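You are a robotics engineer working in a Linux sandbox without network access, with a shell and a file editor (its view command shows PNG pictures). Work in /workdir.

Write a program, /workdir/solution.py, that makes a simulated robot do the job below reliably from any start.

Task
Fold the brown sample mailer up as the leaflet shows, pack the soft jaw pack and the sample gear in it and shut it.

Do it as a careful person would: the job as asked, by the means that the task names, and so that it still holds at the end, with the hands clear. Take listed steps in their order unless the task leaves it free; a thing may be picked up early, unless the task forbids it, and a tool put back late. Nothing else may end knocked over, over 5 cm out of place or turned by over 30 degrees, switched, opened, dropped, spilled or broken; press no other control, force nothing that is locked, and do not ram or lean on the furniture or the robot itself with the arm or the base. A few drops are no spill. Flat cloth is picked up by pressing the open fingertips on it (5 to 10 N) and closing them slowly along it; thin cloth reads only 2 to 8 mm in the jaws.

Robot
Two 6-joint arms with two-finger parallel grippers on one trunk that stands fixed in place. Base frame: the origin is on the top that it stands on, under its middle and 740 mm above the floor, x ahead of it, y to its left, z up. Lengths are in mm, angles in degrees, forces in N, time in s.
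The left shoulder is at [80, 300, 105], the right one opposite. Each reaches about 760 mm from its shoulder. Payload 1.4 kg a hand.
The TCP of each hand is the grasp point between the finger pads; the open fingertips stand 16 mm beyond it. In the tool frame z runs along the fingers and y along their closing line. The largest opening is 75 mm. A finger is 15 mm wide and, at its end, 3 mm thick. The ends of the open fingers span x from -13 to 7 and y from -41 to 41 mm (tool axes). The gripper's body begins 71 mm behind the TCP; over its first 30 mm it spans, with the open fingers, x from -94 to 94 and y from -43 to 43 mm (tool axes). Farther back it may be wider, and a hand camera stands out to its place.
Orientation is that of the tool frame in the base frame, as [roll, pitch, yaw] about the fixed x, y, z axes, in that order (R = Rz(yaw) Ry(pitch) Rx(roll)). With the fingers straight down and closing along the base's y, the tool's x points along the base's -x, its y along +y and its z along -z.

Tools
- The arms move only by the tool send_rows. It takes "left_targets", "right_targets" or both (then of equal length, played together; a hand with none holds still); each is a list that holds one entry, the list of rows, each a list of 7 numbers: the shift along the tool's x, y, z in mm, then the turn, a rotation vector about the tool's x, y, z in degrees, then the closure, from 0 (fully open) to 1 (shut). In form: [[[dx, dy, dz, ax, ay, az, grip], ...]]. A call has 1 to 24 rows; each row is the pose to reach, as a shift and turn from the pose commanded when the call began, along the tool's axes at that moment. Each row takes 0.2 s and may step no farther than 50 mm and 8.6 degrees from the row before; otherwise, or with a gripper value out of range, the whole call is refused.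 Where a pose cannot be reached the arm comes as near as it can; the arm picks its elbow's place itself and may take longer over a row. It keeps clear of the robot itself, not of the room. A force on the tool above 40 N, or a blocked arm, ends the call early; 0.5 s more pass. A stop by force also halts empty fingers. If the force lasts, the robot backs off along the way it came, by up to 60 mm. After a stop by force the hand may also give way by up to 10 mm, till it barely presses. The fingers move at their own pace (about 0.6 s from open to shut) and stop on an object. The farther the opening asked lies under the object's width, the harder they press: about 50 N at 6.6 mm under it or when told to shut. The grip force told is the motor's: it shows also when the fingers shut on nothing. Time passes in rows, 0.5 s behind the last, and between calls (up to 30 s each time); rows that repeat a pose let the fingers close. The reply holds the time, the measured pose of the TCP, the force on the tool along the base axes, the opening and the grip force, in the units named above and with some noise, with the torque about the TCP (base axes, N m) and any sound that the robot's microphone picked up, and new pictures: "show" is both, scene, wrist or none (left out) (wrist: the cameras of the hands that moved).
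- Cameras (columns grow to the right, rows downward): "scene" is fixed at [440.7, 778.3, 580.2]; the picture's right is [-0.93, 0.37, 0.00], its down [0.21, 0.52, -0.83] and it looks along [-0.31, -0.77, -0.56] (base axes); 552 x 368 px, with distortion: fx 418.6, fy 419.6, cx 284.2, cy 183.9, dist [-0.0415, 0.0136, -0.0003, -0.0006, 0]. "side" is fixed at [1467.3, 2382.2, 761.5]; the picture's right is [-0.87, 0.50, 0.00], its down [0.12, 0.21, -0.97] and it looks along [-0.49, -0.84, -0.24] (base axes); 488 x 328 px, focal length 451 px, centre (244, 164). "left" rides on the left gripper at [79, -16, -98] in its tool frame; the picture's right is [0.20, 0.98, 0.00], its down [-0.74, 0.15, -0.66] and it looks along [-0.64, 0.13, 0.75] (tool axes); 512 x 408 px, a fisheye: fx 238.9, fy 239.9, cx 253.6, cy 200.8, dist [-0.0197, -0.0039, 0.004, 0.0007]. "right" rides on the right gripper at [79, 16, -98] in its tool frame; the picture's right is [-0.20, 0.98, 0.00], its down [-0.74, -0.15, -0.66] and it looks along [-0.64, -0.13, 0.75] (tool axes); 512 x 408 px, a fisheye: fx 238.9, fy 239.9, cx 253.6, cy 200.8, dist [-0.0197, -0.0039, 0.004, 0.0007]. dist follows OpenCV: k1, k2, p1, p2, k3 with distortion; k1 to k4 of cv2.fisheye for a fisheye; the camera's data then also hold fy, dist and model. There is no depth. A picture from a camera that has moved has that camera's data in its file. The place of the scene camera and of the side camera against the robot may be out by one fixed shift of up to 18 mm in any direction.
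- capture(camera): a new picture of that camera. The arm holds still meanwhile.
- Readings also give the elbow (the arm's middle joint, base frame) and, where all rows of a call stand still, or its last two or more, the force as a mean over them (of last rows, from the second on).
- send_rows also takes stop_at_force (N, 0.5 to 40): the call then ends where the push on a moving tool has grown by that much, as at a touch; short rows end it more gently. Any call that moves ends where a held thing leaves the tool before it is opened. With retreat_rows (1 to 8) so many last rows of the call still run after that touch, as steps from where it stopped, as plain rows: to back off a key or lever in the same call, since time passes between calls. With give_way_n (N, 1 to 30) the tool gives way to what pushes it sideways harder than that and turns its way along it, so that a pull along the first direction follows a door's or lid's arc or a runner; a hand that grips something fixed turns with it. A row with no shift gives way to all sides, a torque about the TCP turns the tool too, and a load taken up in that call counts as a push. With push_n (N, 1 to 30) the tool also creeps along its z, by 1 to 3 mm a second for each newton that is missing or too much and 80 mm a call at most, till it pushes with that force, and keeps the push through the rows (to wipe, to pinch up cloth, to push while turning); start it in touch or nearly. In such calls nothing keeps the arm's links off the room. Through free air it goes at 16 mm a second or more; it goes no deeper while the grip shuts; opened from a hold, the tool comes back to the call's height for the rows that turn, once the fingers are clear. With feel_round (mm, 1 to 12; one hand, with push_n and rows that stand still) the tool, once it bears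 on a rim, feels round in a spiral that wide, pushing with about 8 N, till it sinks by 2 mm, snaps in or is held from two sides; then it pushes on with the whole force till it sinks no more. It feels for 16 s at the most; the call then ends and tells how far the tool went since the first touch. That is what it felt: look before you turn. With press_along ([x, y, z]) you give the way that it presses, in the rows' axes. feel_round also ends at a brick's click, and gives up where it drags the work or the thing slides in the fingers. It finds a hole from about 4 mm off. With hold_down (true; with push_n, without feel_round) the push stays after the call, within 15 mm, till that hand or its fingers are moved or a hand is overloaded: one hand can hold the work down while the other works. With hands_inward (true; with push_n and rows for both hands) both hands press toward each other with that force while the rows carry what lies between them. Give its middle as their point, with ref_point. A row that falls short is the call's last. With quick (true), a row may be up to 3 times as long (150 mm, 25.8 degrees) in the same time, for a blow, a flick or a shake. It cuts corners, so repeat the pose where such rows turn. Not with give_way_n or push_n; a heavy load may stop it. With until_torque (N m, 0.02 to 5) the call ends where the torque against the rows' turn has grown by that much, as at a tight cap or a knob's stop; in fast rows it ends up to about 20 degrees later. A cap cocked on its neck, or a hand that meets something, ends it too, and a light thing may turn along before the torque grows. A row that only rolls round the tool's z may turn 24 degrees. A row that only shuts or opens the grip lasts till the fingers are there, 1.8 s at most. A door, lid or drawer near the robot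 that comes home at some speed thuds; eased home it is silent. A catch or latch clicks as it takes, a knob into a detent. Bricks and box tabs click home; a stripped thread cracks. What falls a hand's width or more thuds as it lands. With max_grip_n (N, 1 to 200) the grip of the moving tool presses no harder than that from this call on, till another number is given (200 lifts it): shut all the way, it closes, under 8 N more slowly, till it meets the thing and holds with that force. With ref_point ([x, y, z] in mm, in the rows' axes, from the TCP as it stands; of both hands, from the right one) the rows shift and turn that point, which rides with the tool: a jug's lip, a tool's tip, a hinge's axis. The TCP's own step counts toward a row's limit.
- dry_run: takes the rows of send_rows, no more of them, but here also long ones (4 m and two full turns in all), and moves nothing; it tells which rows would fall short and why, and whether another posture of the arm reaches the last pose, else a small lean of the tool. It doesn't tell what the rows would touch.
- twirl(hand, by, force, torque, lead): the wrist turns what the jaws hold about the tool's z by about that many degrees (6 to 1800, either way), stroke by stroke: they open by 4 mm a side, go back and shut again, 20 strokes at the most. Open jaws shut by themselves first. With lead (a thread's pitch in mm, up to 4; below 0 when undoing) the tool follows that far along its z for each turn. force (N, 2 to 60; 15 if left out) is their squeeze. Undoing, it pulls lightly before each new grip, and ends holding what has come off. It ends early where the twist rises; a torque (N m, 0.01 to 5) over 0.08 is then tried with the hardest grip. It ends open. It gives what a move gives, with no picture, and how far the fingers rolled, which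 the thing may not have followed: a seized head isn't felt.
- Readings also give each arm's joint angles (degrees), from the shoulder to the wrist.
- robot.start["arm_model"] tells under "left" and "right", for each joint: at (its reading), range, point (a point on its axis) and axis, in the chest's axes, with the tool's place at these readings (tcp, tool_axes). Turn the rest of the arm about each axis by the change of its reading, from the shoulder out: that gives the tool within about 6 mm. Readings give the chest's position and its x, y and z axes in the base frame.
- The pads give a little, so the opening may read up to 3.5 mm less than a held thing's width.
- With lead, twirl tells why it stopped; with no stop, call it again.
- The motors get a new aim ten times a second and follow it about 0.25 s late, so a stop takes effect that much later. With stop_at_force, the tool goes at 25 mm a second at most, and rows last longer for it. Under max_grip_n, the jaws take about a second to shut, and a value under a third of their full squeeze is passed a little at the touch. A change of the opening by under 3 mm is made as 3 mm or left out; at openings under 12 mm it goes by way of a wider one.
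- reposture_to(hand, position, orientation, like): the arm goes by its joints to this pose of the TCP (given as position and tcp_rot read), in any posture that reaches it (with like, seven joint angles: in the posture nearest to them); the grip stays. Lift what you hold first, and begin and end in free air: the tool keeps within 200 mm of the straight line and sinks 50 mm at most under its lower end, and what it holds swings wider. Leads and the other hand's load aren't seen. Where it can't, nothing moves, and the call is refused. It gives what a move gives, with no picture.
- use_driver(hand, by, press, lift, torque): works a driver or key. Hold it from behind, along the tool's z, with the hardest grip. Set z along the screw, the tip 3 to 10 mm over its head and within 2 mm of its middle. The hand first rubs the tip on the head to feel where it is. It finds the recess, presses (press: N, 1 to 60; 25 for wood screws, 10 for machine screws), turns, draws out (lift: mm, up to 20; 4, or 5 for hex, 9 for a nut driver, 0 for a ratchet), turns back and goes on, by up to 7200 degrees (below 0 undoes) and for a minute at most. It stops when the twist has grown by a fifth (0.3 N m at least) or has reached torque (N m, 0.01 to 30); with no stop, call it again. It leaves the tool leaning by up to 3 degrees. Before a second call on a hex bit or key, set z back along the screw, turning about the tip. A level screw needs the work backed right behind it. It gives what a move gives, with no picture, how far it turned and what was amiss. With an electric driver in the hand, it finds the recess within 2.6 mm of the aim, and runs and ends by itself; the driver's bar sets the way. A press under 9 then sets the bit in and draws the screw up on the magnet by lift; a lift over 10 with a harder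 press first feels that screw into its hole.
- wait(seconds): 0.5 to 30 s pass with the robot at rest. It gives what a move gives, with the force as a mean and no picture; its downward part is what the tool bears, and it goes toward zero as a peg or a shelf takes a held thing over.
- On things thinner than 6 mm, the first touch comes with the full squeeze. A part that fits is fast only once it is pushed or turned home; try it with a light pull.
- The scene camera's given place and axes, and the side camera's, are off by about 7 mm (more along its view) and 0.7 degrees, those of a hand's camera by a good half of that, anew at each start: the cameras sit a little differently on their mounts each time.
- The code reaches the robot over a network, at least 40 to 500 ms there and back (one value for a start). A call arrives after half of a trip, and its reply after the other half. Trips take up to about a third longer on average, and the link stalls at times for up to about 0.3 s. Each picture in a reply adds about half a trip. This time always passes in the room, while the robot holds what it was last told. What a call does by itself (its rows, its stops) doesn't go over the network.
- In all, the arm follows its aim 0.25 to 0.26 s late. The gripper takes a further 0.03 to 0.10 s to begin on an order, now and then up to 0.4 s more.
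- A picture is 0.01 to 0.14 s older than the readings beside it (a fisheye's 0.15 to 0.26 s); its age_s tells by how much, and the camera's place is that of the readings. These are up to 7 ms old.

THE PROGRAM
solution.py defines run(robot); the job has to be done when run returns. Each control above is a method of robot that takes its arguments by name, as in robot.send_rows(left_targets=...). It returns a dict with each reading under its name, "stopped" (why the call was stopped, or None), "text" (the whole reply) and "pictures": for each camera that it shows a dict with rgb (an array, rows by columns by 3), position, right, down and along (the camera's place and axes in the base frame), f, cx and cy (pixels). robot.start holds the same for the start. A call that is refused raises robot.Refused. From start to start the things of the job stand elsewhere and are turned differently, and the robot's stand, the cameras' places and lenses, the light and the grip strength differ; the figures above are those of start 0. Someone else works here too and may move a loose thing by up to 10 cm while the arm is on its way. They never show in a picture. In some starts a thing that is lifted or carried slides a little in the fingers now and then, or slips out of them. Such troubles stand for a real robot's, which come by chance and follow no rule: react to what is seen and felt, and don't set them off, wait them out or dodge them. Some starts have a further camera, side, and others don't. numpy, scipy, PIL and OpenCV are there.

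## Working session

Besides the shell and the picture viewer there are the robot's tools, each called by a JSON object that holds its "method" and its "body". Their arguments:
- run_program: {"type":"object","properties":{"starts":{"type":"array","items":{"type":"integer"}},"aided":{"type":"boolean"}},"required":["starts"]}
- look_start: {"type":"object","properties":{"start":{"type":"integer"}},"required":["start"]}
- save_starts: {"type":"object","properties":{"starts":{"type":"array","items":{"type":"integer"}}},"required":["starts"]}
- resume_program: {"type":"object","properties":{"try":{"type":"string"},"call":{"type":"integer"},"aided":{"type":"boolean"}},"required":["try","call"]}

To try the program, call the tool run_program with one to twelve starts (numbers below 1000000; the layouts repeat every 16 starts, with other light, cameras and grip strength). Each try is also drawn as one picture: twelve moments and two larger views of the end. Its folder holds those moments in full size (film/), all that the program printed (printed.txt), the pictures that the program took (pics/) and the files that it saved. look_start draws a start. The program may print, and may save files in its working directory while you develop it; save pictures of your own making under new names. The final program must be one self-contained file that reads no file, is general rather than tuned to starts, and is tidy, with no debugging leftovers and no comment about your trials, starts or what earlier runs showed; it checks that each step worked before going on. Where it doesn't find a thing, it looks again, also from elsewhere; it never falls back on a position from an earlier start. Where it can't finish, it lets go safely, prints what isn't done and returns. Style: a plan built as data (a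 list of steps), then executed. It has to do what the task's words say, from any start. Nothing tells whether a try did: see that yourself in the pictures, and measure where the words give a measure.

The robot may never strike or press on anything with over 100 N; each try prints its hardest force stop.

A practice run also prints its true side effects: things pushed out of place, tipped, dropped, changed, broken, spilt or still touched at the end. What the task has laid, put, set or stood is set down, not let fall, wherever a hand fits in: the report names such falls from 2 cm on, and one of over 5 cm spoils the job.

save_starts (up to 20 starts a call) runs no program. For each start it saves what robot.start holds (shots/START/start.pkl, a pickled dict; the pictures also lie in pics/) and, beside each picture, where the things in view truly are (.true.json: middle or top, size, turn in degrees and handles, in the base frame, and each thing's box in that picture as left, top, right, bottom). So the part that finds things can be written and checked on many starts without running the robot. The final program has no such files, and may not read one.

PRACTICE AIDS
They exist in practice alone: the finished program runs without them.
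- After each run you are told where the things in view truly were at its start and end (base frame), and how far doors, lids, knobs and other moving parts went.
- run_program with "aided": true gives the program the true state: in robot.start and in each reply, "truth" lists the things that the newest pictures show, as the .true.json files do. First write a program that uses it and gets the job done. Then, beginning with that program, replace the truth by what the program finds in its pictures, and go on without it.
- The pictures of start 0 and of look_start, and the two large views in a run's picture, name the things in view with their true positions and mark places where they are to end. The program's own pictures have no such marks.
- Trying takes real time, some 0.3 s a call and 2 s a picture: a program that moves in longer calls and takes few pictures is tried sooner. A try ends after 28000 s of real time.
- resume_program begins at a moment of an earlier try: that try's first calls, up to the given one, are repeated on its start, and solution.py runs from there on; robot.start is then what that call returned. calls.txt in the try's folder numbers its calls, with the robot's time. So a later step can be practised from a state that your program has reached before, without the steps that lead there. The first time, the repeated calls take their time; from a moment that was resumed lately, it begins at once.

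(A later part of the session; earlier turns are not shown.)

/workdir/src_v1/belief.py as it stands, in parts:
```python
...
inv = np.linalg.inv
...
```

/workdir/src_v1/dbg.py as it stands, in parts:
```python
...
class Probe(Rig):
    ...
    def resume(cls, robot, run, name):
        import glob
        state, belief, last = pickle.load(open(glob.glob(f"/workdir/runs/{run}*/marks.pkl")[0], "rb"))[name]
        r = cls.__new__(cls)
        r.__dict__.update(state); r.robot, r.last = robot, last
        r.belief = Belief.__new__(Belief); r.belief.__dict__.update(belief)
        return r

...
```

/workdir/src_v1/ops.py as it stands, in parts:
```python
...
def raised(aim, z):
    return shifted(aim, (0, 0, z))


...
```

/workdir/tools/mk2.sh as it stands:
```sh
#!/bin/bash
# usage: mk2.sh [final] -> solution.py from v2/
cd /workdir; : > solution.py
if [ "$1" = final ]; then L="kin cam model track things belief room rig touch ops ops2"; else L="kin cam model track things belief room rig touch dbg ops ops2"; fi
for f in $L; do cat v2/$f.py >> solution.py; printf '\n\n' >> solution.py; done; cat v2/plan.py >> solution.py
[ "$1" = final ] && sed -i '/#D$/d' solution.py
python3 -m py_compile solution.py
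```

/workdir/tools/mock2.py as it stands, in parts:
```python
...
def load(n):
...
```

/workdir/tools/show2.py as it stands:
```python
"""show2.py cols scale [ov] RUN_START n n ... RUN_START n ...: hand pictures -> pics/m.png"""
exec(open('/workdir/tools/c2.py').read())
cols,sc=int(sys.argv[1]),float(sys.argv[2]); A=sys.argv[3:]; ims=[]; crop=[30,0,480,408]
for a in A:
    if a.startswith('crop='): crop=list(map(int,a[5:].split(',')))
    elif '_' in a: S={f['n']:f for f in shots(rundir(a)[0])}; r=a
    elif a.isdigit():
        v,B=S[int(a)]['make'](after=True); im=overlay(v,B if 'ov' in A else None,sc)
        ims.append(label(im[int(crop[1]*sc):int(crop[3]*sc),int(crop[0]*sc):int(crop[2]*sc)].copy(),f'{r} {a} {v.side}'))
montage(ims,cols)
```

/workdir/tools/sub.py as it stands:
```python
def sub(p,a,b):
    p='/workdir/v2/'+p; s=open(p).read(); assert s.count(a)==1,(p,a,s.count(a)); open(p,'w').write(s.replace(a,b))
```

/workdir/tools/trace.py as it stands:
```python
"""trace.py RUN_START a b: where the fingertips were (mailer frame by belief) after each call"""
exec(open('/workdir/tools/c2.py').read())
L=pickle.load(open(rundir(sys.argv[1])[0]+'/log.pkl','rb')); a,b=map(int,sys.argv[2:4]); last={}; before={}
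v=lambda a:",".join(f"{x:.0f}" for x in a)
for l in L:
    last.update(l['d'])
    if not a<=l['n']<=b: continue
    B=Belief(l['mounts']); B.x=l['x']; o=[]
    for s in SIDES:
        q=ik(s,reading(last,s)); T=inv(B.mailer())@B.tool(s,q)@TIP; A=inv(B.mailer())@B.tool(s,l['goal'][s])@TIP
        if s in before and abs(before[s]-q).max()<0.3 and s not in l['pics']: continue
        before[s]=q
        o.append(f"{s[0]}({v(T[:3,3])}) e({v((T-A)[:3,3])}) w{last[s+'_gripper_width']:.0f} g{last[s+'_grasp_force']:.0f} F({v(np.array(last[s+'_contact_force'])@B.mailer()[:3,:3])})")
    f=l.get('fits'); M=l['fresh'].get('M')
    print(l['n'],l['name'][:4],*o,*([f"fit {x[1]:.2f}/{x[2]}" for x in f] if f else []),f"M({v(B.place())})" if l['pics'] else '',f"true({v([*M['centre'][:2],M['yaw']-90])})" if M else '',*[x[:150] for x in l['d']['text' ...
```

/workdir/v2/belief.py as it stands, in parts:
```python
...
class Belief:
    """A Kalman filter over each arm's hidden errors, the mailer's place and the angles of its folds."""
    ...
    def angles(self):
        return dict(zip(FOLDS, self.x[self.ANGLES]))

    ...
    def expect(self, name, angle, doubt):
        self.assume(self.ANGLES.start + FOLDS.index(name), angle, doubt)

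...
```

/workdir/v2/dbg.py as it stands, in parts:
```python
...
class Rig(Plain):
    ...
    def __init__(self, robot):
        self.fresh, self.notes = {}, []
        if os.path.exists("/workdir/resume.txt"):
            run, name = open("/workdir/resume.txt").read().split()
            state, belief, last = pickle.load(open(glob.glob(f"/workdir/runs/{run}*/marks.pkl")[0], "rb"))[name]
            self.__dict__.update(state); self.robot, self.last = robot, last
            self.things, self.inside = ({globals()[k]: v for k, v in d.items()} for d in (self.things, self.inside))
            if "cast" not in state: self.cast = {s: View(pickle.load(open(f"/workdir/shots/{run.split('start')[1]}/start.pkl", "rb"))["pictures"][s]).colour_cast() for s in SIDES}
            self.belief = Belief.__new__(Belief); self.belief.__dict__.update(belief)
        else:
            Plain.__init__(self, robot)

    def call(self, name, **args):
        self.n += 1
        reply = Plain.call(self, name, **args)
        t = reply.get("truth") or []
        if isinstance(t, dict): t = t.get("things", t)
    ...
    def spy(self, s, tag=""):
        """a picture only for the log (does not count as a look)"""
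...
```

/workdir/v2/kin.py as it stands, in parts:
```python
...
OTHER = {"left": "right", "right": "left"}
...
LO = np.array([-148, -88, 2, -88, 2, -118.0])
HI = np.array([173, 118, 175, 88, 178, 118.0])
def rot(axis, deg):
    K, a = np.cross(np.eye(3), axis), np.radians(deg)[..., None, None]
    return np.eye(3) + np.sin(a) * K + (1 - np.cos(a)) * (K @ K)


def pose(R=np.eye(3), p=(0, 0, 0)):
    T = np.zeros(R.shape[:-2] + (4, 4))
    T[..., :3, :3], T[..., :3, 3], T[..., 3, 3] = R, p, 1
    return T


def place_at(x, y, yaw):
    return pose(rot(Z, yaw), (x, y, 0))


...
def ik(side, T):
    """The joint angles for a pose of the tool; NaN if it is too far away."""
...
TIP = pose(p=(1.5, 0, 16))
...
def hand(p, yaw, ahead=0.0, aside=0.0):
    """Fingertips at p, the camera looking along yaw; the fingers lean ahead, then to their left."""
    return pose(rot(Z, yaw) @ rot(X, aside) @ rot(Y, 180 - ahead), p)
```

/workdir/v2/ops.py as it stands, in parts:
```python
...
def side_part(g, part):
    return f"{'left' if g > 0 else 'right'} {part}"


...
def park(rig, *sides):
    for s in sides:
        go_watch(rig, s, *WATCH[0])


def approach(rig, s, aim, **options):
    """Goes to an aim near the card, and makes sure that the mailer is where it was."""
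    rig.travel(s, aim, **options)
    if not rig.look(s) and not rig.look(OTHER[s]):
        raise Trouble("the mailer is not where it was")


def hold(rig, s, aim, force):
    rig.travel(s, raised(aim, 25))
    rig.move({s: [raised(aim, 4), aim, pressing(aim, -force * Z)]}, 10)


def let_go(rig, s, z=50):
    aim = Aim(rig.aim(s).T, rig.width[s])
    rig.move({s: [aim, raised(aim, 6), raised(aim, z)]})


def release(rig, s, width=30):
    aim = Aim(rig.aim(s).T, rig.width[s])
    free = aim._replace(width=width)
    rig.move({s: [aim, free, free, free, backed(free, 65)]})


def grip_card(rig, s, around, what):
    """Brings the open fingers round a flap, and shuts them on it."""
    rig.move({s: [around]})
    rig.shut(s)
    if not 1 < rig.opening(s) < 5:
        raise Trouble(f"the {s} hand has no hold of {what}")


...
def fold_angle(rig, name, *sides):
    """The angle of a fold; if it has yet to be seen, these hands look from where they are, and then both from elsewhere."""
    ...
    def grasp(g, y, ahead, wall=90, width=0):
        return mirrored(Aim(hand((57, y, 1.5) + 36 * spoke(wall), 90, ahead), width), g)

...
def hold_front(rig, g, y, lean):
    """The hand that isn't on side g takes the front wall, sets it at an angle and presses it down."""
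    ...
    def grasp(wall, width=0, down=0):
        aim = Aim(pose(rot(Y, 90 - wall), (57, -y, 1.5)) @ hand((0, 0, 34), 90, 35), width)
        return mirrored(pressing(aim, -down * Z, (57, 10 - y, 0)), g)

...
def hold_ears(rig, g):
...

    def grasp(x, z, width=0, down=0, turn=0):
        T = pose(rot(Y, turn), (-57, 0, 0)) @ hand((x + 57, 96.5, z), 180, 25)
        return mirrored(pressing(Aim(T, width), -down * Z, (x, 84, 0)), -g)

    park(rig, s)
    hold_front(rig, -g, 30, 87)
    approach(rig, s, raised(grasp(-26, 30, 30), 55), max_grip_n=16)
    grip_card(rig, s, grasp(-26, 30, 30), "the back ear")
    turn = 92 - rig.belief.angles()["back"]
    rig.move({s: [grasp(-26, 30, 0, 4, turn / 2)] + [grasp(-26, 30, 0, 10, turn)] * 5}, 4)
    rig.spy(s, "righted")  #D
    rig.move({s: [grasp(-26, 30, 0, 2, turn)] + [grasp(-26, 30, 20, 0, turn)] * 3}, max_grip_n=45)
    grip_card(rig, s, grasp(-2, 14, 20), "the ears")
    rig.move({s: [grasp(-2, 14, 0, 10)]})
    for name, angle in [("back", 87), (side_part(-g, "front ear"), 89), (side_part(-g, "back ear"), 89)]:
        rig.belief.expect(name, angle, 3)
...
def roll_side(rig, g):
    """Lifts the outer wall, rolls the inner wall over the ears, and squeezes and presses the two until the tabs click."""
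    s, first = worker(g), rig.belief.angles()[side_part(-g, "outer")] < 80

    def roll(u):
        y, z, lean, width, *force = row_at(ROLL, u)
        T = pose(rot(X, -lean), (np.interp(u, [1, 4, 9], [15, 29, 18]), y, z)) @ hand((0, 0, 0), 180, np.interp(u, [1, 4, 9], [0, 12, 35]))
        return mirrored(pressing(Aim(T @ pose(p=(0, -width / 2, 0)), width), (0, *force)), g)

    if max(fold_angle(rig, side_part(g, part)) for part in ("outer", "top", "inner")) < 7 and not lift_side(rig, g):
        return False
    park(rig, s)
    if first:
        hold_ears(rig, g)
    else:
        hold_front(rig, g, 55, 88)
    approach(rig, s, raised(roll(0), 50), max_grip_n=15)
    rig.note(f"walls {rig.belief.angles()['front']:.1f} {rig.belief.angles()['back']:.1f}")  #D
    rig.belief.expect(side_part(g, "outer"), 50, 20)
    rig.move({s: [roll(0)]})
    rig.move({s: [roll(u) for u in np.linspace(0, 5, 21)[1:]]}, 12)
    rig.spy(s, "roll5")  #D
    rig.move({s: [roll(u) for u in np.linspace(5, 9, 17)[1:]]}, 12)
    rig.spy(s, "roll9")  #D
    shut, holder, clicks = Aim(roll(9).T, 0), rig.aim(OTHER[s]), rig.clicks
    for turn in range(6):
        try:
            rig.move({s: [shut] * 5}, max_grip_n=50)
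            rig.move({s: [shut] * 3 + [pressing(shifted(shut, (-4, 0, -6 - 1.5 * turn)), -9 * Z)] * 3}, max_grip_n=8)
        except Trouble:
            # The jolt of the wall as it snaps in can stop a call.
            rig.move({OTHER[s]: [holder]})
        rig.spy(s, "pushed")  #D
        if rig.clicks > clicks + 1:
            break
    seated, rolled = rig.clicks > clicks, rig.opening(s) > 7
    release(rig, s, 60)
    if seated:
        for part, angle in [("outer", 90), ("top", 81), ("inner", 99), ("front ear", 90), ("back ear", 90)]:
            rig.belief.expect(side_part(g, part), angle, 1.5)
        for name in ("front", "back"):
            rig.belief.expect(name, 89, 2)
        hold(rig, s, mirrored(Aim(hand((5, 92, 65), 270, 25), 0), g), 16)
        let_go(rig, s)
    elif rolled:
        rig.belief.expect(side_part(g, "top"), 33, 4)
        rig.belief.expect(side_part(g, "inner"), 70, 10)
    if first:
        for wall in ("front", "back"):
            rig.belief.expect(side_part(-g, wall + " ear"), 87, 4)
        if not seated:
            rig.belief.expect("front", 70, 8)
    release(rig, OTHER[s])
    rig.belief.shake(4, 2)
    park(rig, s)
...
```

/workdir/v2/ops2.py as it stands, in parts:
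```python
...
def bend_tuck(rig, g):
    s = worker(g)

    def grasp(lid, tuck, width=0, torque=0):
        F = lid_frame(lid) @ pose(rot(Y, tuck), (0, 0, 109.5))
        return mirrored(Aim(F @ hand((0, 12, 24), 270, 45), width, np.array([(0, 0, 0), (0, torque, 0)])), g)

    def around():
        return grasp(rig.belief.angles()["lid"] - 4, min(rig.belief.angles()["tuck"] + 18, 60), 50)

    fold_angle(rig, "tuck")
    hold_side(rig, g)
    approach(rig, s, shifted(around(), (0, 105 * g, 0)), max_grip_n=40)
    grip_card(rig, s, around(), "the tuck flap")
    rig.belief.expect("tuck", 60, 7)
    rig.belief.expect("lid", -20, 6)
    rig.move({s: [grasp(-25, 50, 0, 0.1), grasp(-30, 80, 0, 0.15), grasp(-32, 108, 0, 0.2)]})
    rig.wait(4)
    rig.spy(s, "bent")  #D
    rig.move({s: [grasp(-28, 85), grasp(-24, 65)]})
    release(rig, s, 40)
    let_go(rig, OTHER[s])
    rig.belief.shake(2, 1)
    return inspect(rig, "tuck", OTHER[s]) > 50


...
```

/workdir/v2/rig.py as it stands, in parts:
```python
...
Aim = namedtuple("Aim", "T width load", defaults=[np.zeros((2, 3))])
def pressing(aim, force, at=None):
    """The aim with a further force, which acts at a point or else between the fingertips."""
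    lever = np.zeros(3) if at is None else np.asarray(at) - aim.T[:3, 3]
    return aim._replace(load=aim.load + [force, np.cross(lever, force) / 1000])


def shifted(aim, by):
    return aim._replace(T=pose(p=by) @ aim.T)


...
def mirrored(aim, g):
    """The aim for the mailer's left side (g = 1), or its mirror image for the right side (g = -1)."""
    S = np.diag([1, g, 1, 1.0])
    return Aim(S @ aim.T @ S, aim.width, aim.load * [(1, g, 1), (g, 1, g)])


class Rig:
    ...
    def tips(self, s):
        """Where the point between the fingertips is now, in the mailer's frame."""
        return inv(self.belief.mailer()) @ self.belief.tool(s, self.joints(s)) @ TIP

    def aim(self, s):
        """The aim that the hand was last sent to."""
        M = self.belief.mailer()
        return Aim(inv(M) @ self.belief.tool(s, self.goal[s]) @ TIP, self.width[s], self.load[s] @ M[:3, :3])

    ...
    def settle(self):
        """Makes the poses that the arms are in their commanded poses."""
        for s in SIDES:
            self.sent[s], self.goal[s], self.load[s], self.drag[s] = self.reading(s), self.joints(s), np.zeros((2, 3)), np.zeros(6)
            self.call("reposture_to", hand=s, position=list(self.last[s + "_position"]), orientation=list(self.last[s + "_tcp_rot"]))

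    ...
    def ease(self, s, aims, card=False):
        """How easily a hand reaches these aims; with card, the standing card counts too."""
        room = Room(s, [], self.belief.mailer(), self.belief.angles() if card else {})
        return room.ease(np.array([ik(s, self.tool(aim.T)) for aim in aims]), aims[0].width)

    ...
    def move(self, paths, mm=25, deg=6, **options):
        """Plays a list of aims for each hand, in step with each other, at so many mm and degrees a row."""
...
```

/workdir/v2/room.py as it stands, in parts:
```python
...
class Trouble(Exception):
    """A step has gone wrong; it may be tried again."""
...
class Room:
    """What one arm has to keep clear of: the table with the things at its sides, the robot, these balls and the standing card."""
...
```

```bash
cd /workdir && ls runs | tail -22; for r in 062_start1 063_start1 064_start1 065_start1; do echo == $r; tail -n 14 runs/$r/printed.txt | cut -c1-200; done; ls runs/063_start1; grep -n "def roll_side" -A75 runs/064_start1/solution.py | sed -n 18,80p
```

```text
061_start4
062_start1
062_start4
063_start1
064_start1
065_start1
066_start1
067_start1
068_start1
069_start0
069_start2
069_start3
069_start5
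070_start2
070_start3
070_start5
070_start6
071_start5
072_start5
073_start3
cal.pkl
cal2.pkl
== 062_start1
   254 pushed l(19,-96,19) e(5,-1,1) w9.1  
   257 pushed l(18,-96,16) e(4,-1,0) w9.1  
   260 pushed l(19,-96,14) e(5,-1,0) w9.1  
   263 pushed l(20,-96,13) e(6,-1,-1) w9.1 
  failed 301 lfe=81 269r:0.46/363 270l:0.51/175 275l:0.58/279 
   279 roll5 l(28,-105,69) e(1,-1,-2) w58.5 back=78 ro=63 rt=38 ri=65 rfe=88 rbe=82 
   281 roll9 l(23,-75,49) e(5,20,23) w49.0 back=83 ro=91 rt=17 ri=97 rfe=107 rbe=116 
   284 pushed l(17,-80,44) e(3,15,24) w38.9 rt=13 ri=108 rfe=111 rbe=108 285!stopped in row 2 (left hand): the held thing left the tool; the comman 
   288 pushed l(18,-95,23) e(4,-0,5) w8.8 rt=60 ri=119 rfe=90 rbe=90 
   291 pushed l(19,-96,23) e(5,-1,7) w9.0  
   294 pushed l(18,-96,20) e(4,-1,6) w9.0  
   297 pushed l(19,-97,18) e(5,-2,4) w8.8 
Not done: roll in the first side; roll in the second side; pack the soft jaw pack; pack the sample gear; fold in the first wing; fold in the second wing; bend the tuck flap; shut the lid.
real 716s cpu 29s
== 063_start1
  failed 267 Merr[ 8.8 -4.3 -0.4] tilt0 back=81[89] rt=61[68] ri=119[112] rfe=90 
   238 roll5 l(28,-105,71) e(2,-1,-1) w61.0 front=91 ro=90 rt=8 ri=22 rfe=90 rbe=90 
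   240 roll9 l(18,-87,31) e(-0,8,5) w25.9 rt=56 ri=100 
   243 pushed l(18,-96,29) e(4,-1,9) w8.1 ri=122 
   251 back held r(-27,102,39) e(-0,1,0) w2.3  
   254 pushed l(17,-94,21) e(3,1,2) w8.8 rt=60 ri=119 
   257 pushed l(21,-95,19) e(7,-0,2) w8.8  
   260 pushed l(21,-97,15) e(7,-2,-0) w9.0  
   263 pushed l(22,-98,12) e(8,-3,-2) w9.0 
Could not roll in the first side yet: the right hand has no hold of the front wall.
  271 front=70[89] back=82 rt=31[67] ri=72[112] rfe=82[90]
Not done: roll in the first side; roll in the second side; pack the soft jaw pack; pack the sample gear; fold in the first wing; fold in the second wing; bend the tuck flap; shut the lid.
real 572s cpu 4s
== 064_start1
   239 righted r(-18,98,18) e(1,1,-3) w2.6 front=86 back=90 lbe=90 
   245 clamped r(-0,98,14) e(2,1,-0) w2.6 back=85 lfe=88 lbe=88 
   251 roll5 l(28,-104,71) e(1,-1,0) w58.2 front=90 ro=89 rt=6 ri=20 rfe=90 rbe=90 
   252 roll5 r(3,104,4) e(5,7,-5) w2.9  
   254 roll9 l(17,-88,29) e(-1,7,3) w12.3 back=92 rt=53 ri=123 
   257 pushed l(16,-92,16) e(2,3,-4) w9.4 rt=60 ri=120 
   260 pushed l(18,-93,16) e(4,2,-3) w9.1  
   263 pushed l(19,-94,15) e(5,1,-2) w9.2  
   266 pushed l(19,-95,13) e(5,0,-2) w9.2 lbe=85 
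   269 pushed l(19,-96,11) e(5,-1,-3) w9.2 lfe=85
Could not roll in the first side yet: the left hand has no hold of the front wall.
  279 front=70[86] back=85 ro=52[50?] rt=34[50?] ri=70[50?] rfe=82[78] rbe=83 276l:0.47/246
Not done: roll in the first side; roll in the second side; pack the soft jaw pack; pack the sample gear; fold in the first wing; fold in the second wing; bend the tuck flap; shut the lid.
real 239s cpu 5s
== 065_start1
   239 righted r(-23,96,24) e(-4,-0,3) w2.0 front=87 lbe=90 
   245 clamped r(-0,98,13) e(2,2,-1) w2.2 lfe=88 lbe=88 shifted [0. 0. 1.] 0.67 
   250 roll5 l(29,-104,71) e(2,-1,-1) w60.5 ro=90 rt=8 ri=22 rfe=90 rbe=90 
   251 roll5 r(1,96,13) e(2,2,-1) w2.1  
   253 roll9 l(16,-83,30) e(-2,12,4) w34.5 ro=88 rt=65 ri=85 
   256 pushed l(17,-95,27) e(3,0,7) w8.2 ro=90 rt=59 ri=121 
   259 pushed l(17,-95,27) e(3,0,9) w8.2 back=81 
   262 pushed l(16,-95,20) e(2,0,3) w8.8  
   265 pushed l(18,-96,17) e(4,-1,2) w9.0  
   268 pushed l(19,-98,10) e(5,-3,-4) w9.4 lbe=86
Could not roll in the first side yet: the left hand has no hold of the front wall.
  278 front=70[87] ro=52[50?] rt=34[50?] ri=72[50?] rfe=82[78] rbe=80 275l:0.49/255
Not done: roll in the first side; roll in the second side; pack the soft jaw pack; pack the sample gear; fold in the first wing; fold in the second wing; bend the tuck flap; shut the lid.
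real 187s cpu 5s
calls.txt
film
film.png
log.pkl
marks.pkl
pics
printed.txt
solution.py
1399-    rig.spy(s, "roll5")  #D
1400-    rig.spy(OTHER[s], "roll5")  #D
1401-    rig.move({s: [roll(u) for u in np.linspace(5, 9, 17)[1:]]}, 12)
1402-    rig.spy(s, "roll9")  #D
1403-    shut, clicks = Aim(roll(9).T, 0), rig.clicks
1404-    for turn in range(5):
1405-        rig.move({s: [shut] * 5}, max_grip_n=50)
1406-        rig.move({s: [shut] * 3 + [pressing(shifted(shut, (-4, 0, -6 - 1.5 * turn)), -9 * Z)] * 3}, max_grip_n=8)
1407-        rig.spy(s, "pushed")  #D
1408-        if rig.clicks > clicks:
1409-            break
1410-    release(rig, s, 60)
1411-    if rig.clicks > clicks:
1412-        for name, angle in [(side_part(g, part), a) for part, a in [("outer", 90), ("top", 81), ("inner", 99), ("front ear", 90), ("back ear", 90)]]:
1413-            rig.belief.expect(name, angle, 1.5)
1414-        for name in ("front", "back"):
1415-            rig.belief.expect(name, 89, 2)
1416-        hold(rig, s, mirrored(Aim(hand((5, 92, 65), 270, 25), 0), g), 16)
1417-        let_go(rig, s)
1418-    release(rig, OTHER[s])
1419-    rig.belief.shake(4, 2)
1420-    rig.belief.loosen([side_part(-g, wall + " ear") for wall in ("front", "back") if first], 4)
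1421-    park(rig, s)
1422-    return rig.clicks > clicks and rig.look(s)
1423-
1424-
1425-# ---------------------------------------------------------------- Steps: the things to pack
1426-
1427-SEARCH = [((290, 330, 125), 75, 5, 15), ((230, 200, 110), 60, 0, 0), ((380, 350, 110), 90, 0, 10), ((250, 400, 110), 50, 5, 10), ((280, 150, 130), 85, 15, 10)]
1428-
1429-
1430-def find(rig, thing):
1431-    """Seeks a thing on the table, first on the side where it was last seen; gives the picture that shows it."""
1432-    sides = sorted(SIDES, key=lambda s: -SIGN[s] * rig.things.get(thing, (0, 1 if thing is PACK else -1))[1])
1433-    for watch in SEARCH:
1434-        for s in sides:
1435-            park(rig, OTHER[s])
1436-            go_watch(rig, s, *watch)
1437-            view = rig.picture(s)
1438-            merit, place = find_thing(view, thing, (230, 220 * SIGN[s]), 260)
1439-            if merit > 0.78:
1440-                rig.things[thing] = place
1441-                return view
1442-    raise Trouble(f"the {thing.name} is not to be found")
1443-
1444-
1445-def over(rig, place, z, lean, width):
1446-    return rig.on_table(hand((*place[:2], z), place[2], lean), width)
1447-
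1448-
1449-def glide(rig, a, b, lean):
1450-    """From one place to another, just clear of the table."""
1451-    return [over(rig, place, 13, lean, 0) for place in np.linspace(a, b, 8)]
1452-
1453-
1454-def best_grip(rig, thing, lean, goal):
1455-    """How to take a thing and glide it to the place that goal(hand, yaw) gives: how easy it is, the hand, and the hand's place and yaw."""
1456-    x, y, yaw = rig.things[thing]
1457-    ways = [(s, np.array([x, y, wrapped(yaw + turn)])) for s in SIDES for turn in thing.turns]
```

```bash
cd /workdir && cat v2/kin.py | sed -n 1,113p; cat tools/c2.py
```

```text
"""Folds the brown sample mailer, packs the soft jaw pack and the sample gear in it, and shuts it.

Lengths are in mm, angles in degrees, forces in N. The mailer's frame lies in the middle of its base, with x towards the front wall.
The hands' cameras follow the card's edges, which also tells how far the arms are from where they read.
"""
import copy
import re
from collections import namedtuple

import cv2
import numpy as np
from numpy.linalg import inv, norm
from scipy.spatial import cKDTree
from scipy.spatial.transform import Rotation

# ---------------------------------------------------------------- Poses and the arms' kinematics

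SIDES = ("left", "right")
OTHER = {"left": "right", "right": "left"}
SIGN = {"left": 1, "right": -1}
X, Y, Z = np.eye(3)
LO = np.array([-148, -88, 2, -88, 2, -118.0])
HI = np.array([173, 118, 175, 88, 178, 118.0])


def rot(axis, deg):
    K, a = np.cross(np.eye(3), axis), np.radians(deg)[..., None, None]
    return np.eye(3) + np.sin(a) * K + (1 - np.cos(a)) * (K @ K)


def pose(R=np.eye(3), p=(0, 0, 0)):
    T = np.zeros(R.shape[:-2] + (4, 4))
    T[..., :3, :3], T[..., :3, 3], T[..., 3, 3] = R, p, 1
    return T


def place_at(x, y, yaw):
    return pose(rot(Z, yaw), (x, y, 0))


def moved(T, p):
    return np.asarray(p, float) @ T[:3, :3].T + T[:3, 3]


def nudge(T, x):
    """T shifted by x[:3] and turned by x[3:] in its own axes."""
    return T @ pose(Rotation.from_rotvec(np.radians(x[3:6])).as_matrix(), x[:3])


def difference(A, B):
    """The nudge that takes A to B."""
    D = inv(A) @ B
    return np.r_[D[:3, 3], np.degrees(Rotation.from_matrix(D[:3, :3]).as_rotvec())]


def between(A, B, t):
    return nudge(A, difference(A, B) * t)


def apart(A, B):
    """The distance and the angle between two poses."""
    return norm(difference(A, B).reshape(2, 3), axis=1)


def wrapped(deg):
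    return (deg + 180) % 360 - 180


def links(side, q):
    """The frames of upper arm, forearm, wrist, the wrist's centre and tool; q may be a stack of joint angles."""
    g, q = SIGN[side], np.asarray(q).T
    frames = [pose(rot(Z, -g * q[0]), (60, 300 * g, 105)) @ pose(rot(Y, q[1]), (20, 0, 0))]
    for step in (pose(rot(Y, q[2]), (0, 0, 264)), pose(rot(Y, q[3]), (-60, 0, 245)), pose(rot(X, g * (90 - q[4])), (0, 0, 74)),
                 pose(rot(Z, -g * q[5])) @ pose(p=(44, 0, 166.3))):
        frames.append(frames[-1] @ step)
    return frames


def fk(side, q):
    return links(side, q)[-1]


def ik(side, T):
    """The joint angles for a pose of the tool; NaN if it is too far away."""
    g = SIGN[side]
    W = moved(T, (-44, 0, -166.3)) - (60, 300 * g, 105)
    yaw = np.degrees(np.arctan2(W[1], W[0]))
    R = rot(Z, -yaw) @ T[:3, :3]
    pitch, swing = np.degrees(np.arctan2(R[0, 2], R[2, 2])) % 360, -np.degrees(np.arcsin(R[1, 2]))
    R = (rot(Y, pitch) @ rot(X, swing)).T @ R
    r, _, h = (np.hypot(W[0], W[1]) - 20, 0, W[2]) - rot(Y, pitch) @ (0, 0, 74)
    a, b = 264.0, np.hypot(245, 60)
    cosine = (r * r + h * h - a * a - b * b) / (2 * a * b)
    bend = np.arccos(cosine) if abs(cosine) <= 1 else np.nan
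    shoulder = np.degrees(np.arctan2(r, h) - np.arctan2(b * np.sin(bend), a + b * np.cos(bend)))
    elbow = np.degrees(bend + np.arctan2(60, 245))
    return np.array([-g * yaw, shoulder, elbow, pitch - shoulder - elbow, 90 - g * swing, -g * np.degrees(np.arctan2(R[1, 0], R[0, 0]))])


TIP = pose(p=(1.5, 0, 16))


def jacobian(side, q):
    """Shift (mm) and turn (rad) of the point between the fingertips per radian of each joint."""
    g, (*frames, tool) = SIGN[side], links(side, q)
    axes = [-g * Z, *(F[:3, 1] for F in frames[:3]), -g * frames[3][:3, 0], -g * frames[3][:3, 2]]
    points = [(60, 300 * g, 0), *(F[:3, 3] for F in frames), frames[3][:3, 3]]
    return np.c_[np.cross(axes, (tool @ TIP)[:3, 3] - np.array(points)), axes].T


def hand(p, yaw, ahead=0.0, aside=0.0):
    """Fingertips at p, the camera looking along yaw; the fingers lean ahead, then to their left."""
    return pose(rot(Z, yaw) @ rot(X, aside) @ rot(Y, 180 - ahead), p)
import sys, pickle, json, glob, os, time
for f in ('kin','cam','model','track','belief','room','rig','touch','things'):
    if os.path.exists(f'/workdir/v2/{f}.py'): exec(open(f'/workdir/v2/{f}.py').read())
np.set_printoptions(precision=1,suppress=True,linewidth=200)
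def reading(d,s): return pose(Rotation.from_euler('xyz',d[s+'_tcp_rot'],degrees=True).as_matrix(),d[s+'_position'])
def rundir(r):
    r=str(r); a=r.split('_'); return sorted(glob.glob(f'/workdir/runs/{int(a[0]):03d}_start'+(a[1] if len(a)>1 else '*')))
_C={}
def cast_of(run,s):
    if os.environ.get('NOCAST'): return 0.01
    if (run,s) not in _C:
        n=run.split('start')[1]; f=f'/workdir/shots/{n}/start.pkl'
        _C[run,s]=View(pickle.load(open(f,'rb'))['pictures'][s]).colour_cast() if os.path.exists(f) else pickle.load(open(run+'/marks.pkl','rb'))['0'][0]['cast'][s]
    return _C[run,s]
def shots(run):
    """every hand picture of a run dir: view (with pose), belief before it, truth"""
    L=pickle.load(open(run+'/log.pkl','rb')); T={}; last={}
    files=iter(sorted(f for f in glob.glob(run+'/pics/*.png') if '/000_' not in f)[-sum(len(l['pics']) for l in L):])
    for l in L:
        T.update(l['fresh']); last.update(l['d']); l['d']=dict(last)
        for s,p in l['pics'].items():
            def make(l=l,s=s,p=p,after=False,file=next(files)):
                B=Belief(l['mounts']); B.x=l['x'].copy(); B.P=l['P'].copy()
                if after and l.get('fits'): B.x=l['fits'][-1][3].copy()
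                v=View(dict(p,rgb=cv2.imread(file)[...,::-1]),cast_of(run,s)); v.opening=l['d'][s+'_gripper_width']; v.side=s; v.joints=ik(s,reading(l['d'],s)); v.T=B.mailer()@B.eye(s,v.joints)
                for g in (1,-1): v.hide((FINGER_CORNERS+(0,l['d'][s+'_gripper_width']/2,0))*(1,g,1),B.mount(s))
                return v,B
            yield dict(run=run[14:],n=l['n'],s=s,make=make,true=dict(T),fresh=l['fresh'],l=l)
def overlay(view,B,sc=1):
    im=cv2.resize(view.rgb[...,::-1],None,fx=sc,fy=sc,interpolation=cv2.INTER_CUBIC if sc>1 else cv2.INTER_AREA)
    if B is not None:
        m=match_edges(view,B.eye(view.side,view.joints),B.angles(),range(len(NAMES)),3)
        for p,g,s in zip(m['uv'],m['found']&(abs(m['offset'])<1.3),m['seen']):
            if s: cv2.circle(im,tuple(int(round((v+.5)*sc-.5)) for v in p),1 if sc>1 else 0,(0,255,0) if g else (0,0,255),-1)
    return im
def label(im,t): cv2.putText(im,t,(3,14),0,.5,(0,255,255),1); return im
def montage(ims,cols,out='/workdir/pics/m.png'):
    h=max(i.shape[0] for i in ims);w=max(i.shape[1] for i in ims); W=np.zeros((h*((len(ims)+cols-1)//cols),w*cols,3),np.uint8)
    for k,i in enumerate(ims): W[h*(k//cols):h*(k//cols)+i.shape[0],w*(k%cols):w*(k%cols)+i.shape[1]]=i
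    cv2.imwrite(out,W)
```

```bash
cd /workdir && python3 tools/show2.py 3 0.9 73_3 248 263 302 321 70_6 260 263 && echo ok
```

```text
ok
```

View /workdir/pics/m.png

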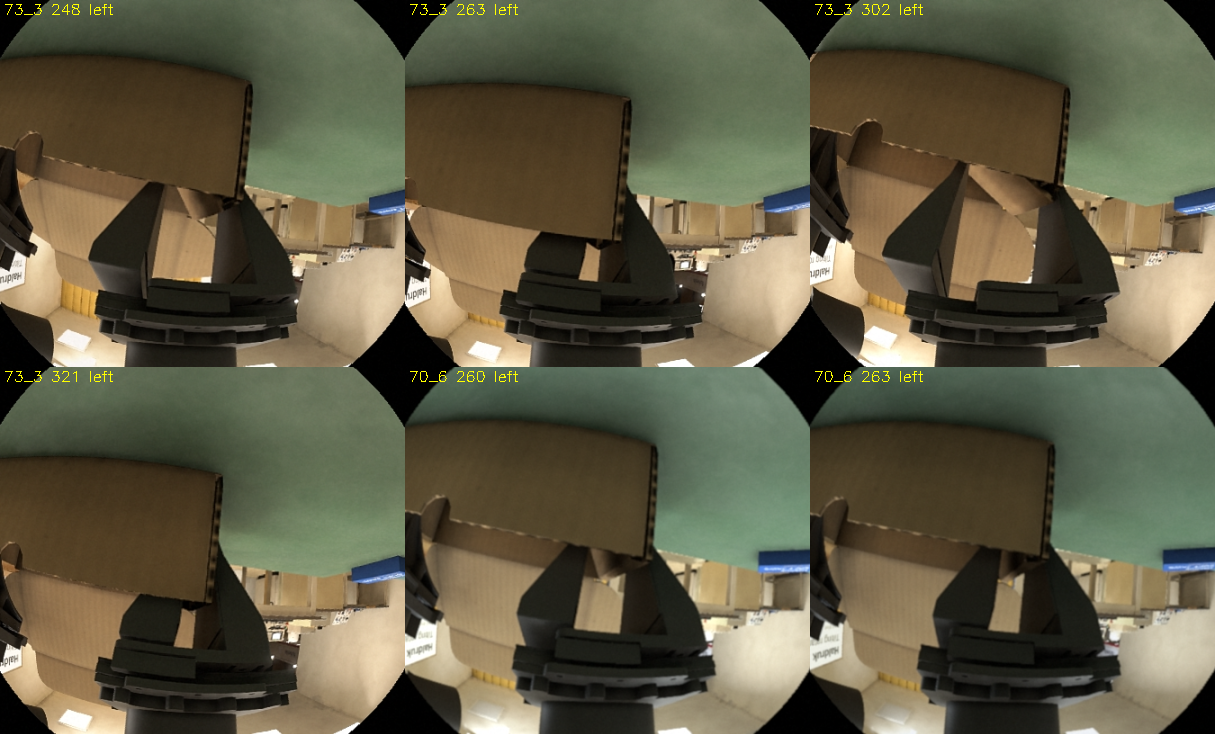

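```bash
cd /workdir && python3 - <<'E'
exec(open('tools/draw.py').read())
for mx,my,yaw in [(285,0,180),(265,0,180),(305,0,180),(270,15,186),(270,-15,174),(270,15,174)]:
    M=place_at(mx,my,yaw)
    for x,z,t in [(18,26,35),(-15,12,45),(-22,14,47),(-25,17,50)]:
        a=mirrored(Aim(hand((x,95,z),180,t),10),-1); q=ik('left',M@a.T@inv(TIP))
        R=Room('left',[],M,{})
        print((mx,my,yaw),(x,z,t),q.round(),np.minimum(q-LO,HI-q).min().round(),'ease',round(R.ease(q[None],10)))
E
```

```text
(285, 0, 180) (18, 26, 35) [ 56.  -7. 133.  32. 118.  50.] 42.0 ease 22
(285, 0, 180) (-15, 12, 45) [ 55.  -5. 140.  15. 125.  45.] 35.0 ease 15
(285, 0, 180) (-22, 14, 47) [ 55.  -5. 141.  13. 127.  44.] 34.0 ease 14
(285, 0, 180) (-25, 17, 50) [ 56.  -5. 142.   9. 129.  43.] 33.0 ease 13
(265, 0, 180) (18, 26, 35) [ 60.  -9. 135.  35. 120.  55.] 40.0 ease 20
(265, 0, 180) (-15, 12, 45) [ 59.  -7. 141.  18. 127.  50.] 34.0 ease 14
(265, 0, 180) (-22, 14, 47) [ 59.  -7. 142.  16. 129.  48.] 33.0 ease 13
(265, 0, 180) (-25, 17, 50) [ 60.  -7. 143.  13. 131.  48.] 32.0 ease 12
(305, 0, 180) (18, 26, 35) [ 52.  -5. 131.  30. 117.  46.] 44.0 ease 24
(305, 0, 180) (-15, 12, 45) [ 51.  -2. 138.  13. 124.  42.] 37.0 ease 17
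(305, 0, 180) (-22, 14, 47) [ 51.  -2. 139.  10. 125.  40.] 36.0 ease 16
(305, 0, 180) (-25, 17, 50) [ 52.  -3. 140.   6. 127.  40.] 35.0 ease 14
(270, 15, 186) (18, 26, 35) [ 60. -10. 135.  39. 122.  61.] 40.0 ease 20
(270, 15, 186) (-15, 12, 45) [ 59.  -8. 141.  24. 130.  57.] 34.0 ease 14
(270, 15, 186) (-22, 14, 47) [ 59.  -8. 142.  21. 131.  55.] 33.0 ease 13
(270, 15, 186) (-25, 17, 50) [ 60.  -8. 143.  19. 134.  55.] 32.0 ease 12
(270, -15, 174) (18, 26, 35) [ 57.  -7. 133.  30. 117.  46.] 42.0 ease 22
(270, -15, 174) (-15, 12, 45) [ 57.  -5. 140.  12. 123.  41.] 35.0 ease 15
(270, -15, 174) (-22, 14, 47) [ 57.  -4. 141.   9. 124.  40.] 34.0 ease 14
(270, -15, 174) (-25, 17, 50) [ 57.  -5. 142.   6. 127.  39.] 33.0 ease 13
(270, 15, 174) (18, 26, 35) [ 53. -13. 139.  29. 115.  42.] 36.0 ease 16
(270, 15, 174) (-15, 12, 45) [ 53. -11. 146.  11. 121.  37.] 29.0 ease 9
(270, 15, 174) (-22, 14, 47) [ 52. -11. 146.   8. 122.  36.] 29.0 ease 9
(270, 15, 174) (-25, 17, 50) [ 53. -11. 148.   4. 124.  35.] 27.0 ease 7
```

```bash
cd /workdir && python3 - <<'E'
exec(open('tools/sub.py').read())
sub('dbg.py','''            run, name = open("/workdir/resume.txt").read().split()
''','''            run, name, *at = open("/workdir/resume.txt").read().split()
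''')
sub('dbg.py','''            self.belief = Belief.__new__(Belief); self.belief.__dict__.update(belief)
''','''            self.belief = Belief.__new__(Belief); self.belief.__dict__.update(belief)
            if at:
                for l in pickle.load(open(glob.glob(f"/workdir/runs/{run}*/log.pkl")[0], "rb")):
                    if l["n"] > int(at[0]): break
                    self.last.update(l["d"]); self.width = dict(l["width"]); self.belief.x = l["fits"][-1][3] if l.get("fits") else l["x"]
                    if l["P"] is not None: self.belief.P = l["P"]
                self.n = int(at[0]); self.settle()
''')
sub('ops.py','''    def grasp(x, z, width=0, down=0, turn=0):
        T = pose(rot(Y, turn), (-57, 0, 0)) @ hand((x + 57, 96.5, z), 180, 25)
        return mirrored(pressing(Aim(T, width), -down * Z, (x, 84, 0)), -g)

    park(rig, s)
    hold_front(rig, -g, 30, 87)
    approach(rig, s, raised(grasp(-26, 30, 30), 55), max_grip_n=16)
    grip_card(rig, s, grasp(-26, 30, 30), "the back ear")
    turn = 92 - rig.belief.angles()["back"]
    rig.move({s: [grasp(-26, 30, 0, 4, turn / 2)] + [grasp(-26, 30, 0, 10, turn)] * 5}, 4)
    rig.spy(s, "righted")  #D
    rig.move({s: [grasp(-26, 30, 0, 2, turn)] + [grasp(-26, 30, 20, 0, turn)] * 3}, max_grip_n=45)
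    grip_card(rig, s, grasp(-2, 14, 20), "the ears")
    rig.move({s: [grasp(-2, 14, 0, 10)]})
''','''    def grasp(wall, width=0, down=0, x=-22, z=26):
        T = pose(rot(Y, wall - 90), (-57, 0, 0)) @ hand((x + 57, 96.5, z), 180, 22)
        return mirrored(pressing(Aim(T, width), -down * Z, (x, 84, 0)), -g)

    park(rig, s)
    hold_front(rig, -g, 30, 87)
    approach(rig, s, raised(grasp(fold_angle(rig, "back"), 30), 55), max_grip_n=16)
    grip_card(rig, s, grasp(rig.belief.angles()["back"], 30), "the back ear")
    rig.move({s: [grasp(92, 0, 10)] * 6}, 4)
    rig.spy(s, "righted")  #D
    if rig.tips(s)[2, 3] > grasp(86).T[2, 3]:
        raise Trouble("the back wall does not come upright")
    rig.move({s: [grasp(92, 0, 2)] + [grasp(92, 20)] * 3}, max_grip_n=45)
    grip_card(rig, s, grasp(90, 20, 0, -2, 14), "the ears")
    rig.move({s: [grasp(90, 0, 10, -2, 14)]})
''')
sub('ops.py','''    shut, holder, clicks = Aim(roll(9).T, 0), rig.aim(OTHER[s]), rig.clicks
    for turn in range(6):
        try:
            rig.move({s: [shut] * 5}, max_grip_n=50)
            rig.move({s: [shut] * 3 + [pressing(shifted(shut, (-4, 0, -6 - 1.5 * turn)), -9 * Z)] * 3}, max_grip_n=8)
''','''    holder, clicks = rig.aim(OTHER[s]), rig.clicks
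    for turn in range(4):
        try:
            rig.move({s: [astride(6, 13), astride(6, 0), astride(6, 0), astride(6, 0)]}, 12, max_grip_n=50)
            rig.spy(s, "squeezed")  #D
            rig.move({s: [astride(6, 13)] * 2 + [astride(0, 13, 16 + 3 * turn)] * 3}, 12)
            rig.spy(s, "pressed")  #D
            rig.move({s: [astride(0, 0, 16 + 3 * turn)] * 4})
''')
sub('ops.py','''    if max(fold_angle(rig, side_part(g, part)) for part in ("outer", "top", "inner")) < 7 and''','''    def astride(up, width, down=0):
        """The fingers lie along both sides of the wall, and the palm's edge is over its top."""
        return mirrored(pressing(Aim(hand((-20, 95, 12 + up), 180, 45), width), -down * Z, (42, 93, 65)), g)

    if max(fold_angle(rig, side_part(g, part)) for part in ("outer", "top", "inner")) < 7 and''')
sub('ops.py','''    release(rig, s, 60)
    if seated:''','''    release(rig, s, 40)
    if seated:''')
sub('ops.py','''        hold(rig, s, mirrored(Aim(hand((5, 92, 65), 270, 25), 0), g), 16)
        let_go(rig, s)
    elif rolled:
''','''    elif rolled:
        rig.belief.expect(side_part(g, "outer"), 52, 4)
''')
E
tools/mk2.sh; echo "073_start3 11 279" > resume.txt; echo 13 > stop.txt; python3 tools/trace.py 73_3 270 284
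```

```text
270 send l(-21,-300,121) e(-1,1,1) w75 g0 F(0,-0,-1) r(25,95,75) e(0,-1,2) w30 g0 F(-1,-0,0)  
271 capt l(-21,-300,121) e(-1,1,1) w75 g0 F(0,-0,-1) fit 0.34/151 M(286,-2,181) true(271,0,-178)
272 send r(-9,299,122) e(-1,0,2) w75 g0 F(-0,-1,-1)  
273 capt l(-21,-300,121) e(-1,1,1) w75 g0 F(-0,0,-0) fit 0.34/151 M(286,-2,181) true(271,0,-178)
274 capt r(-9,299,122) e(-1,0,2) w75 g0 F(-0,-1,-1) fit 0.38/232 M(286,-2,181) true(271,0,-178)
275 send l(3,-202,139) e(1,-1,-1) w75 g0 F(-0,-1,-0)  
276 capt l(3,-202,139) e(1,-1,-1) w75 g0 F(-0,-1,-0) fit 0.64/255 M(286,-2,181) true(271,0,-178)
277 send l(-33,-299,120) e(-1,-0,-0) w75 g0 F(1,-1,-0)  
278 send l(80,-65,81) e(-0,-0,-1) w30 g0 F(-1,-0,0)  
279 capt l(80,-65,81) e(-0,-0,-1) w30 g0 F(-1,-0,0) fit 0.58/425 M(280,0,182) true(271,0,-178)
280 send l(68,-32,31) e(1,-2,-3) w30 g0 F(-2,1,1)  
281 send  
282 send l(58,-36,30) e(-0,-6,-6) w2 g35 F(-0,0,11)  
283 send r(-29,95,85) e(-3,-2,0) w30 g0 F(-1,-0,-1)  
284 capt r(-29,95,85) e(-3,-2,0) w30 g0 F(-1,-0,-1) fit 0.69/453 M(281,-0,182) true(271,1,-178)
```

```bash
cd /workdir && python3 - <<'E'
exec(open('tools/sub.py').read())
sub('ops.py','''            rig.move({s: [astride(6, 13), astride(6, 0), astride(6, 0), astride(6, 0)]}, 12, max_grip_n=50)
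            rig.spy(s, "squeezed")  #D
            rig.move({s: [astride(6, 13)] * 2 + [astride(0, 13, 16 + 3 * turn)] * 3}, 12)
''','''            squeeze = astride(6, 0) if turn else Aim(roll(9).T, 0)
            rig.move({s: [squeeze._replace(width=13)] * 2 * bool(turn) + [squeeze] * 5}, max_grip_n=50)
            rig.spy(s, "squeezed")  #D
            rig.move({s: [squeeze._replace(width=13), astride(6, 13)] + [astride(0, 13, 16 + 3 * turn)] * 3}, 12)
''')
E
tools/mk2.sh
```

```text
(no output)
```

{"method": "resume_program", "body": {"try": "073_start3", "call": 279, "aided": true}}

```text
start 3: the program ran to its end; ended at 742 s after 76 calls; force stops 0; side effects: none; picture: runs/074_start3/film.png
truly, at the start (base frame, mm): brown sample mailer middle [214.0, -4.0, 2.0], turned 85.0 degrees; soft jaw pack middle [326.0, 276.0, 10.0], turned 1.0 degrees; brown sample mailer inside top [210.0, -4.0, 3.0], turned 85.0 degrees; sample gear middle [291.0, -317.0, 9.0], turned 124.0 degrees; brown sample mailer right inner wall middle [232.0, 191.0, 2.0], turned to 0.0 degrees (shut 90.0, open 0.0); brown sample mailer left front ear middle [288.0, -131.0, 2.0], turned to -0.0 degrees (shut 90.0, open 0.0); thumb nut middle [315.0, -488.0, 7.0], turned 90.0 degrees; brown sample mailer right front ear middle [310.0, 107.0, 2.0], turned to -0.0 degrees (shut 90.0, open 0.0); brown sample mailer right wall top middle [229.0, 158.0, 2.0], turned to 0.0 degrees (shut 90.0, open 0.0); brown sample mailer left inner wall middle [196.0, -199.0, 2.0], turned to 0.0 degrees (shut 90.0, open 0.0); thumb nut middle [250.0, -488.0, 7.0], turned 90.0 degrees; brown sample mailer left wall top middle [199.0, -166.0, 2.0], turned to 0.0 degrees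 (shut 90.0, open 0.0); brown sample mailer right outer wall middle [226.0, 124.0, 2.0], turned to -0.0 degrees (shut 90.0, open 0.0); brown sample mailer left outer wall middle [202.0, -132.0, 2.0], turned to -0.0 degrees (shut 90.0, open 0.0); knurled work stop middle [210.0, 485.0, 7.0], turned 90.0 degrees; ribbed hand grip middle [165.0, -479.0, 24.0], turned 90.0 degrees
truly, at the end (base frame, mm): brown sample mailer middle [278.0, -1.0, 2.0], turned -89.0 degrees; soft jaw pack middle [286.0, 360.0, 10.0], turned -1.0 degrees; brown sample mailer inside top [282.0, -1.0, 3.0], turned -89.0 degrees; sample gear middle [291.0, -317.0, 9.0], turned 124.0 degrees; brown sample mailer left wall top middle [277.0, 94.0, 63.0], turned to 88.6 degrees (shut 90.0, open 0.0); brown sample mailer left front ear middle [245.0, 94.0, 31.0], turned to 89.5 degrees (shut 90.0, open 0.0); brown sample mailer left outer wall middle [277.0, 98.0, 32.0], turned to 89.5 degrees (shut 90.0, open 0.0); brown sample mailer left inner wall middle [277.0, 90.0, 33.0], turned to 90.7 degrees (shut 90.0, open 0.0); brown sample mailer left back ear middle [308.0, 95.0, 31.0], turned to 89.5 degrees (shut 90.0, open 0.0); brown sample mailer front wall middle [221.0, -2.0, 32.0], turned to 88.9 degrees (shut 90.0, open 0.0); brown sample mailer left lid wing middle [358.0, 110.0, 113.0], turned to -0.9 degrees (shut 90.0, open 0.0); brown sample mailer back wall middle [335.0, 0.0, 32.0], turned to 89.2 degrees (shut 90.0, open 0.0); brown sample mailer lid middle [359.0, 1.0, 112.0], turned to -24.4 degrees (shut 90.0, open 0.0); brown sample mailer right wall top middle [280.0, -96.0, 63.0], turned to 90.6 degrees (shut 90.0, open 0.0); brown sample mailer right lid wing middle [361.0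, -109.0, 113.0], turned to 0.6 degrees (shut 90.0, open 0.0); brown sample mailer right front ear middle [248.0, -97.0, 31.0], turned to 89.5 degrees (shut 90.0, open 0.0)
truly, parts that move: brown sample mailer right inner wall turns from 90 (shut) to 0 (open) degrees: 0 at the start, 0 to 105.3 on the way, 88.7 at the end; brown sample mailer left front ear turns from 90 (shut) to 0 (open) degrees: -0 at the start, -0 to 152.1 on the way, 89.5 at the end; brown sample mailer right front ear turns from 90 (shut) to 0 (open) degrees: -0 at the start, -0 to 149.8 on the way, 89.5 at the end; brown sample mailer right wall top turns from 90 (shut) to 0 (open) degrees: 0 at the start, -0.9 to 98.2 on the way, 90.6 at the end; brown sample mailer left inner wall turns from 90 (shut) to 0 (open) degrees: 0 at the start, 0 to 124.9 on the way, 90.7 at the end; brown sample mailer left wall top turns from 90 (shut) to 0 (open) degrees: 0 at the start, -0.8 to 90 on the way, 88.6 at the end; brown sample mailer right outer wall turns from 90 (shut) to 0 (open) degrees: -0 at the start, -0.2 to 90.4 on the way, 89.5 at the end; brown sample mailer left outer wall turns from 90 (shut) to 0 (open) degrees: -0 at the start, -0.2 to 90.6 on the way, 89.5 at the end
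11@331 rt=89[81] ri=90[99] 284l:0.55/398 
   293 righted r(-19,97,19) e(2,0,-6) w2.5 front=87 back=86 ro=52 ri=72 rbe=85 
   299 clamped r(-1,97,13) e(1,1,-1) w2.3 lbe=88 rt=32 walls 86.8 86.1 
   305 roll5 l(28,-104,70) e(1,-1,-1) w58.2 lfe=88 ro=64 
   307 roll9 l(19,-75,44) e(1,20,18) w47.4 back=88 ro=89 rt=8 ri=112 rbe=110 308!stopped in row 5 (left hand): the held thing left the tool; the comman 
   310 squeezed l(17,-92,30) e(-1,3,4) w8.3 rt=56 ri=123 rfe=90 rbe=90 
   312 pressed l(-18,-91,9) e(2,4,-3) w13.1 lbe=90 rt=54 
   314 pushed l(-18,-92,9) e(2,3,-3) w9.2 rt=58 
   316 squeezed l(-16,-92,16) e(4,3,-2) w8.5  
   318 pressed l(-13,-94,6) e(7,1,-6) w13.6 rt=68 ri=109 
   320 pushed l(-13,-95,6) e(7,0,-6) w8.5 rt=75 ri=105 
   322 squeezed l(-17,-93,16) e(3,2,-2) w8.5 rt=64 ri=116 323!heard: click, click 
   324 pressed l(-17,-97,6) e(3,-2,-6) w12.4 rt=90 ri=91 
   326 pushed l(-17,-96,5) e(3,-1,-7) w8.7 
12@355 Merr[11.2 -0.1  0. ] tilt0 lt=91[81] li=90[99] walls 89.0 88.2 
   342 roll5 r(29,104,70) e(3,1,-1) w60.5 front=89 lo=90 lt=7 li=21 
   344 roll9 r(19,84,29) e(1,-11,3) w28.5 lt=98 li=57 
   346 squeezed r(18,94,30) e(0,-1,4) w8.5 lt=75 li=105 347!heard: click, click 
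   348 pressed r(-15,97,8) e(5,2,-4) w12.7 lt=91 li=90 
   350 pushed r(-16,96,8) e(4,1,-4) w8.5 
real 576s cpu 6s
```

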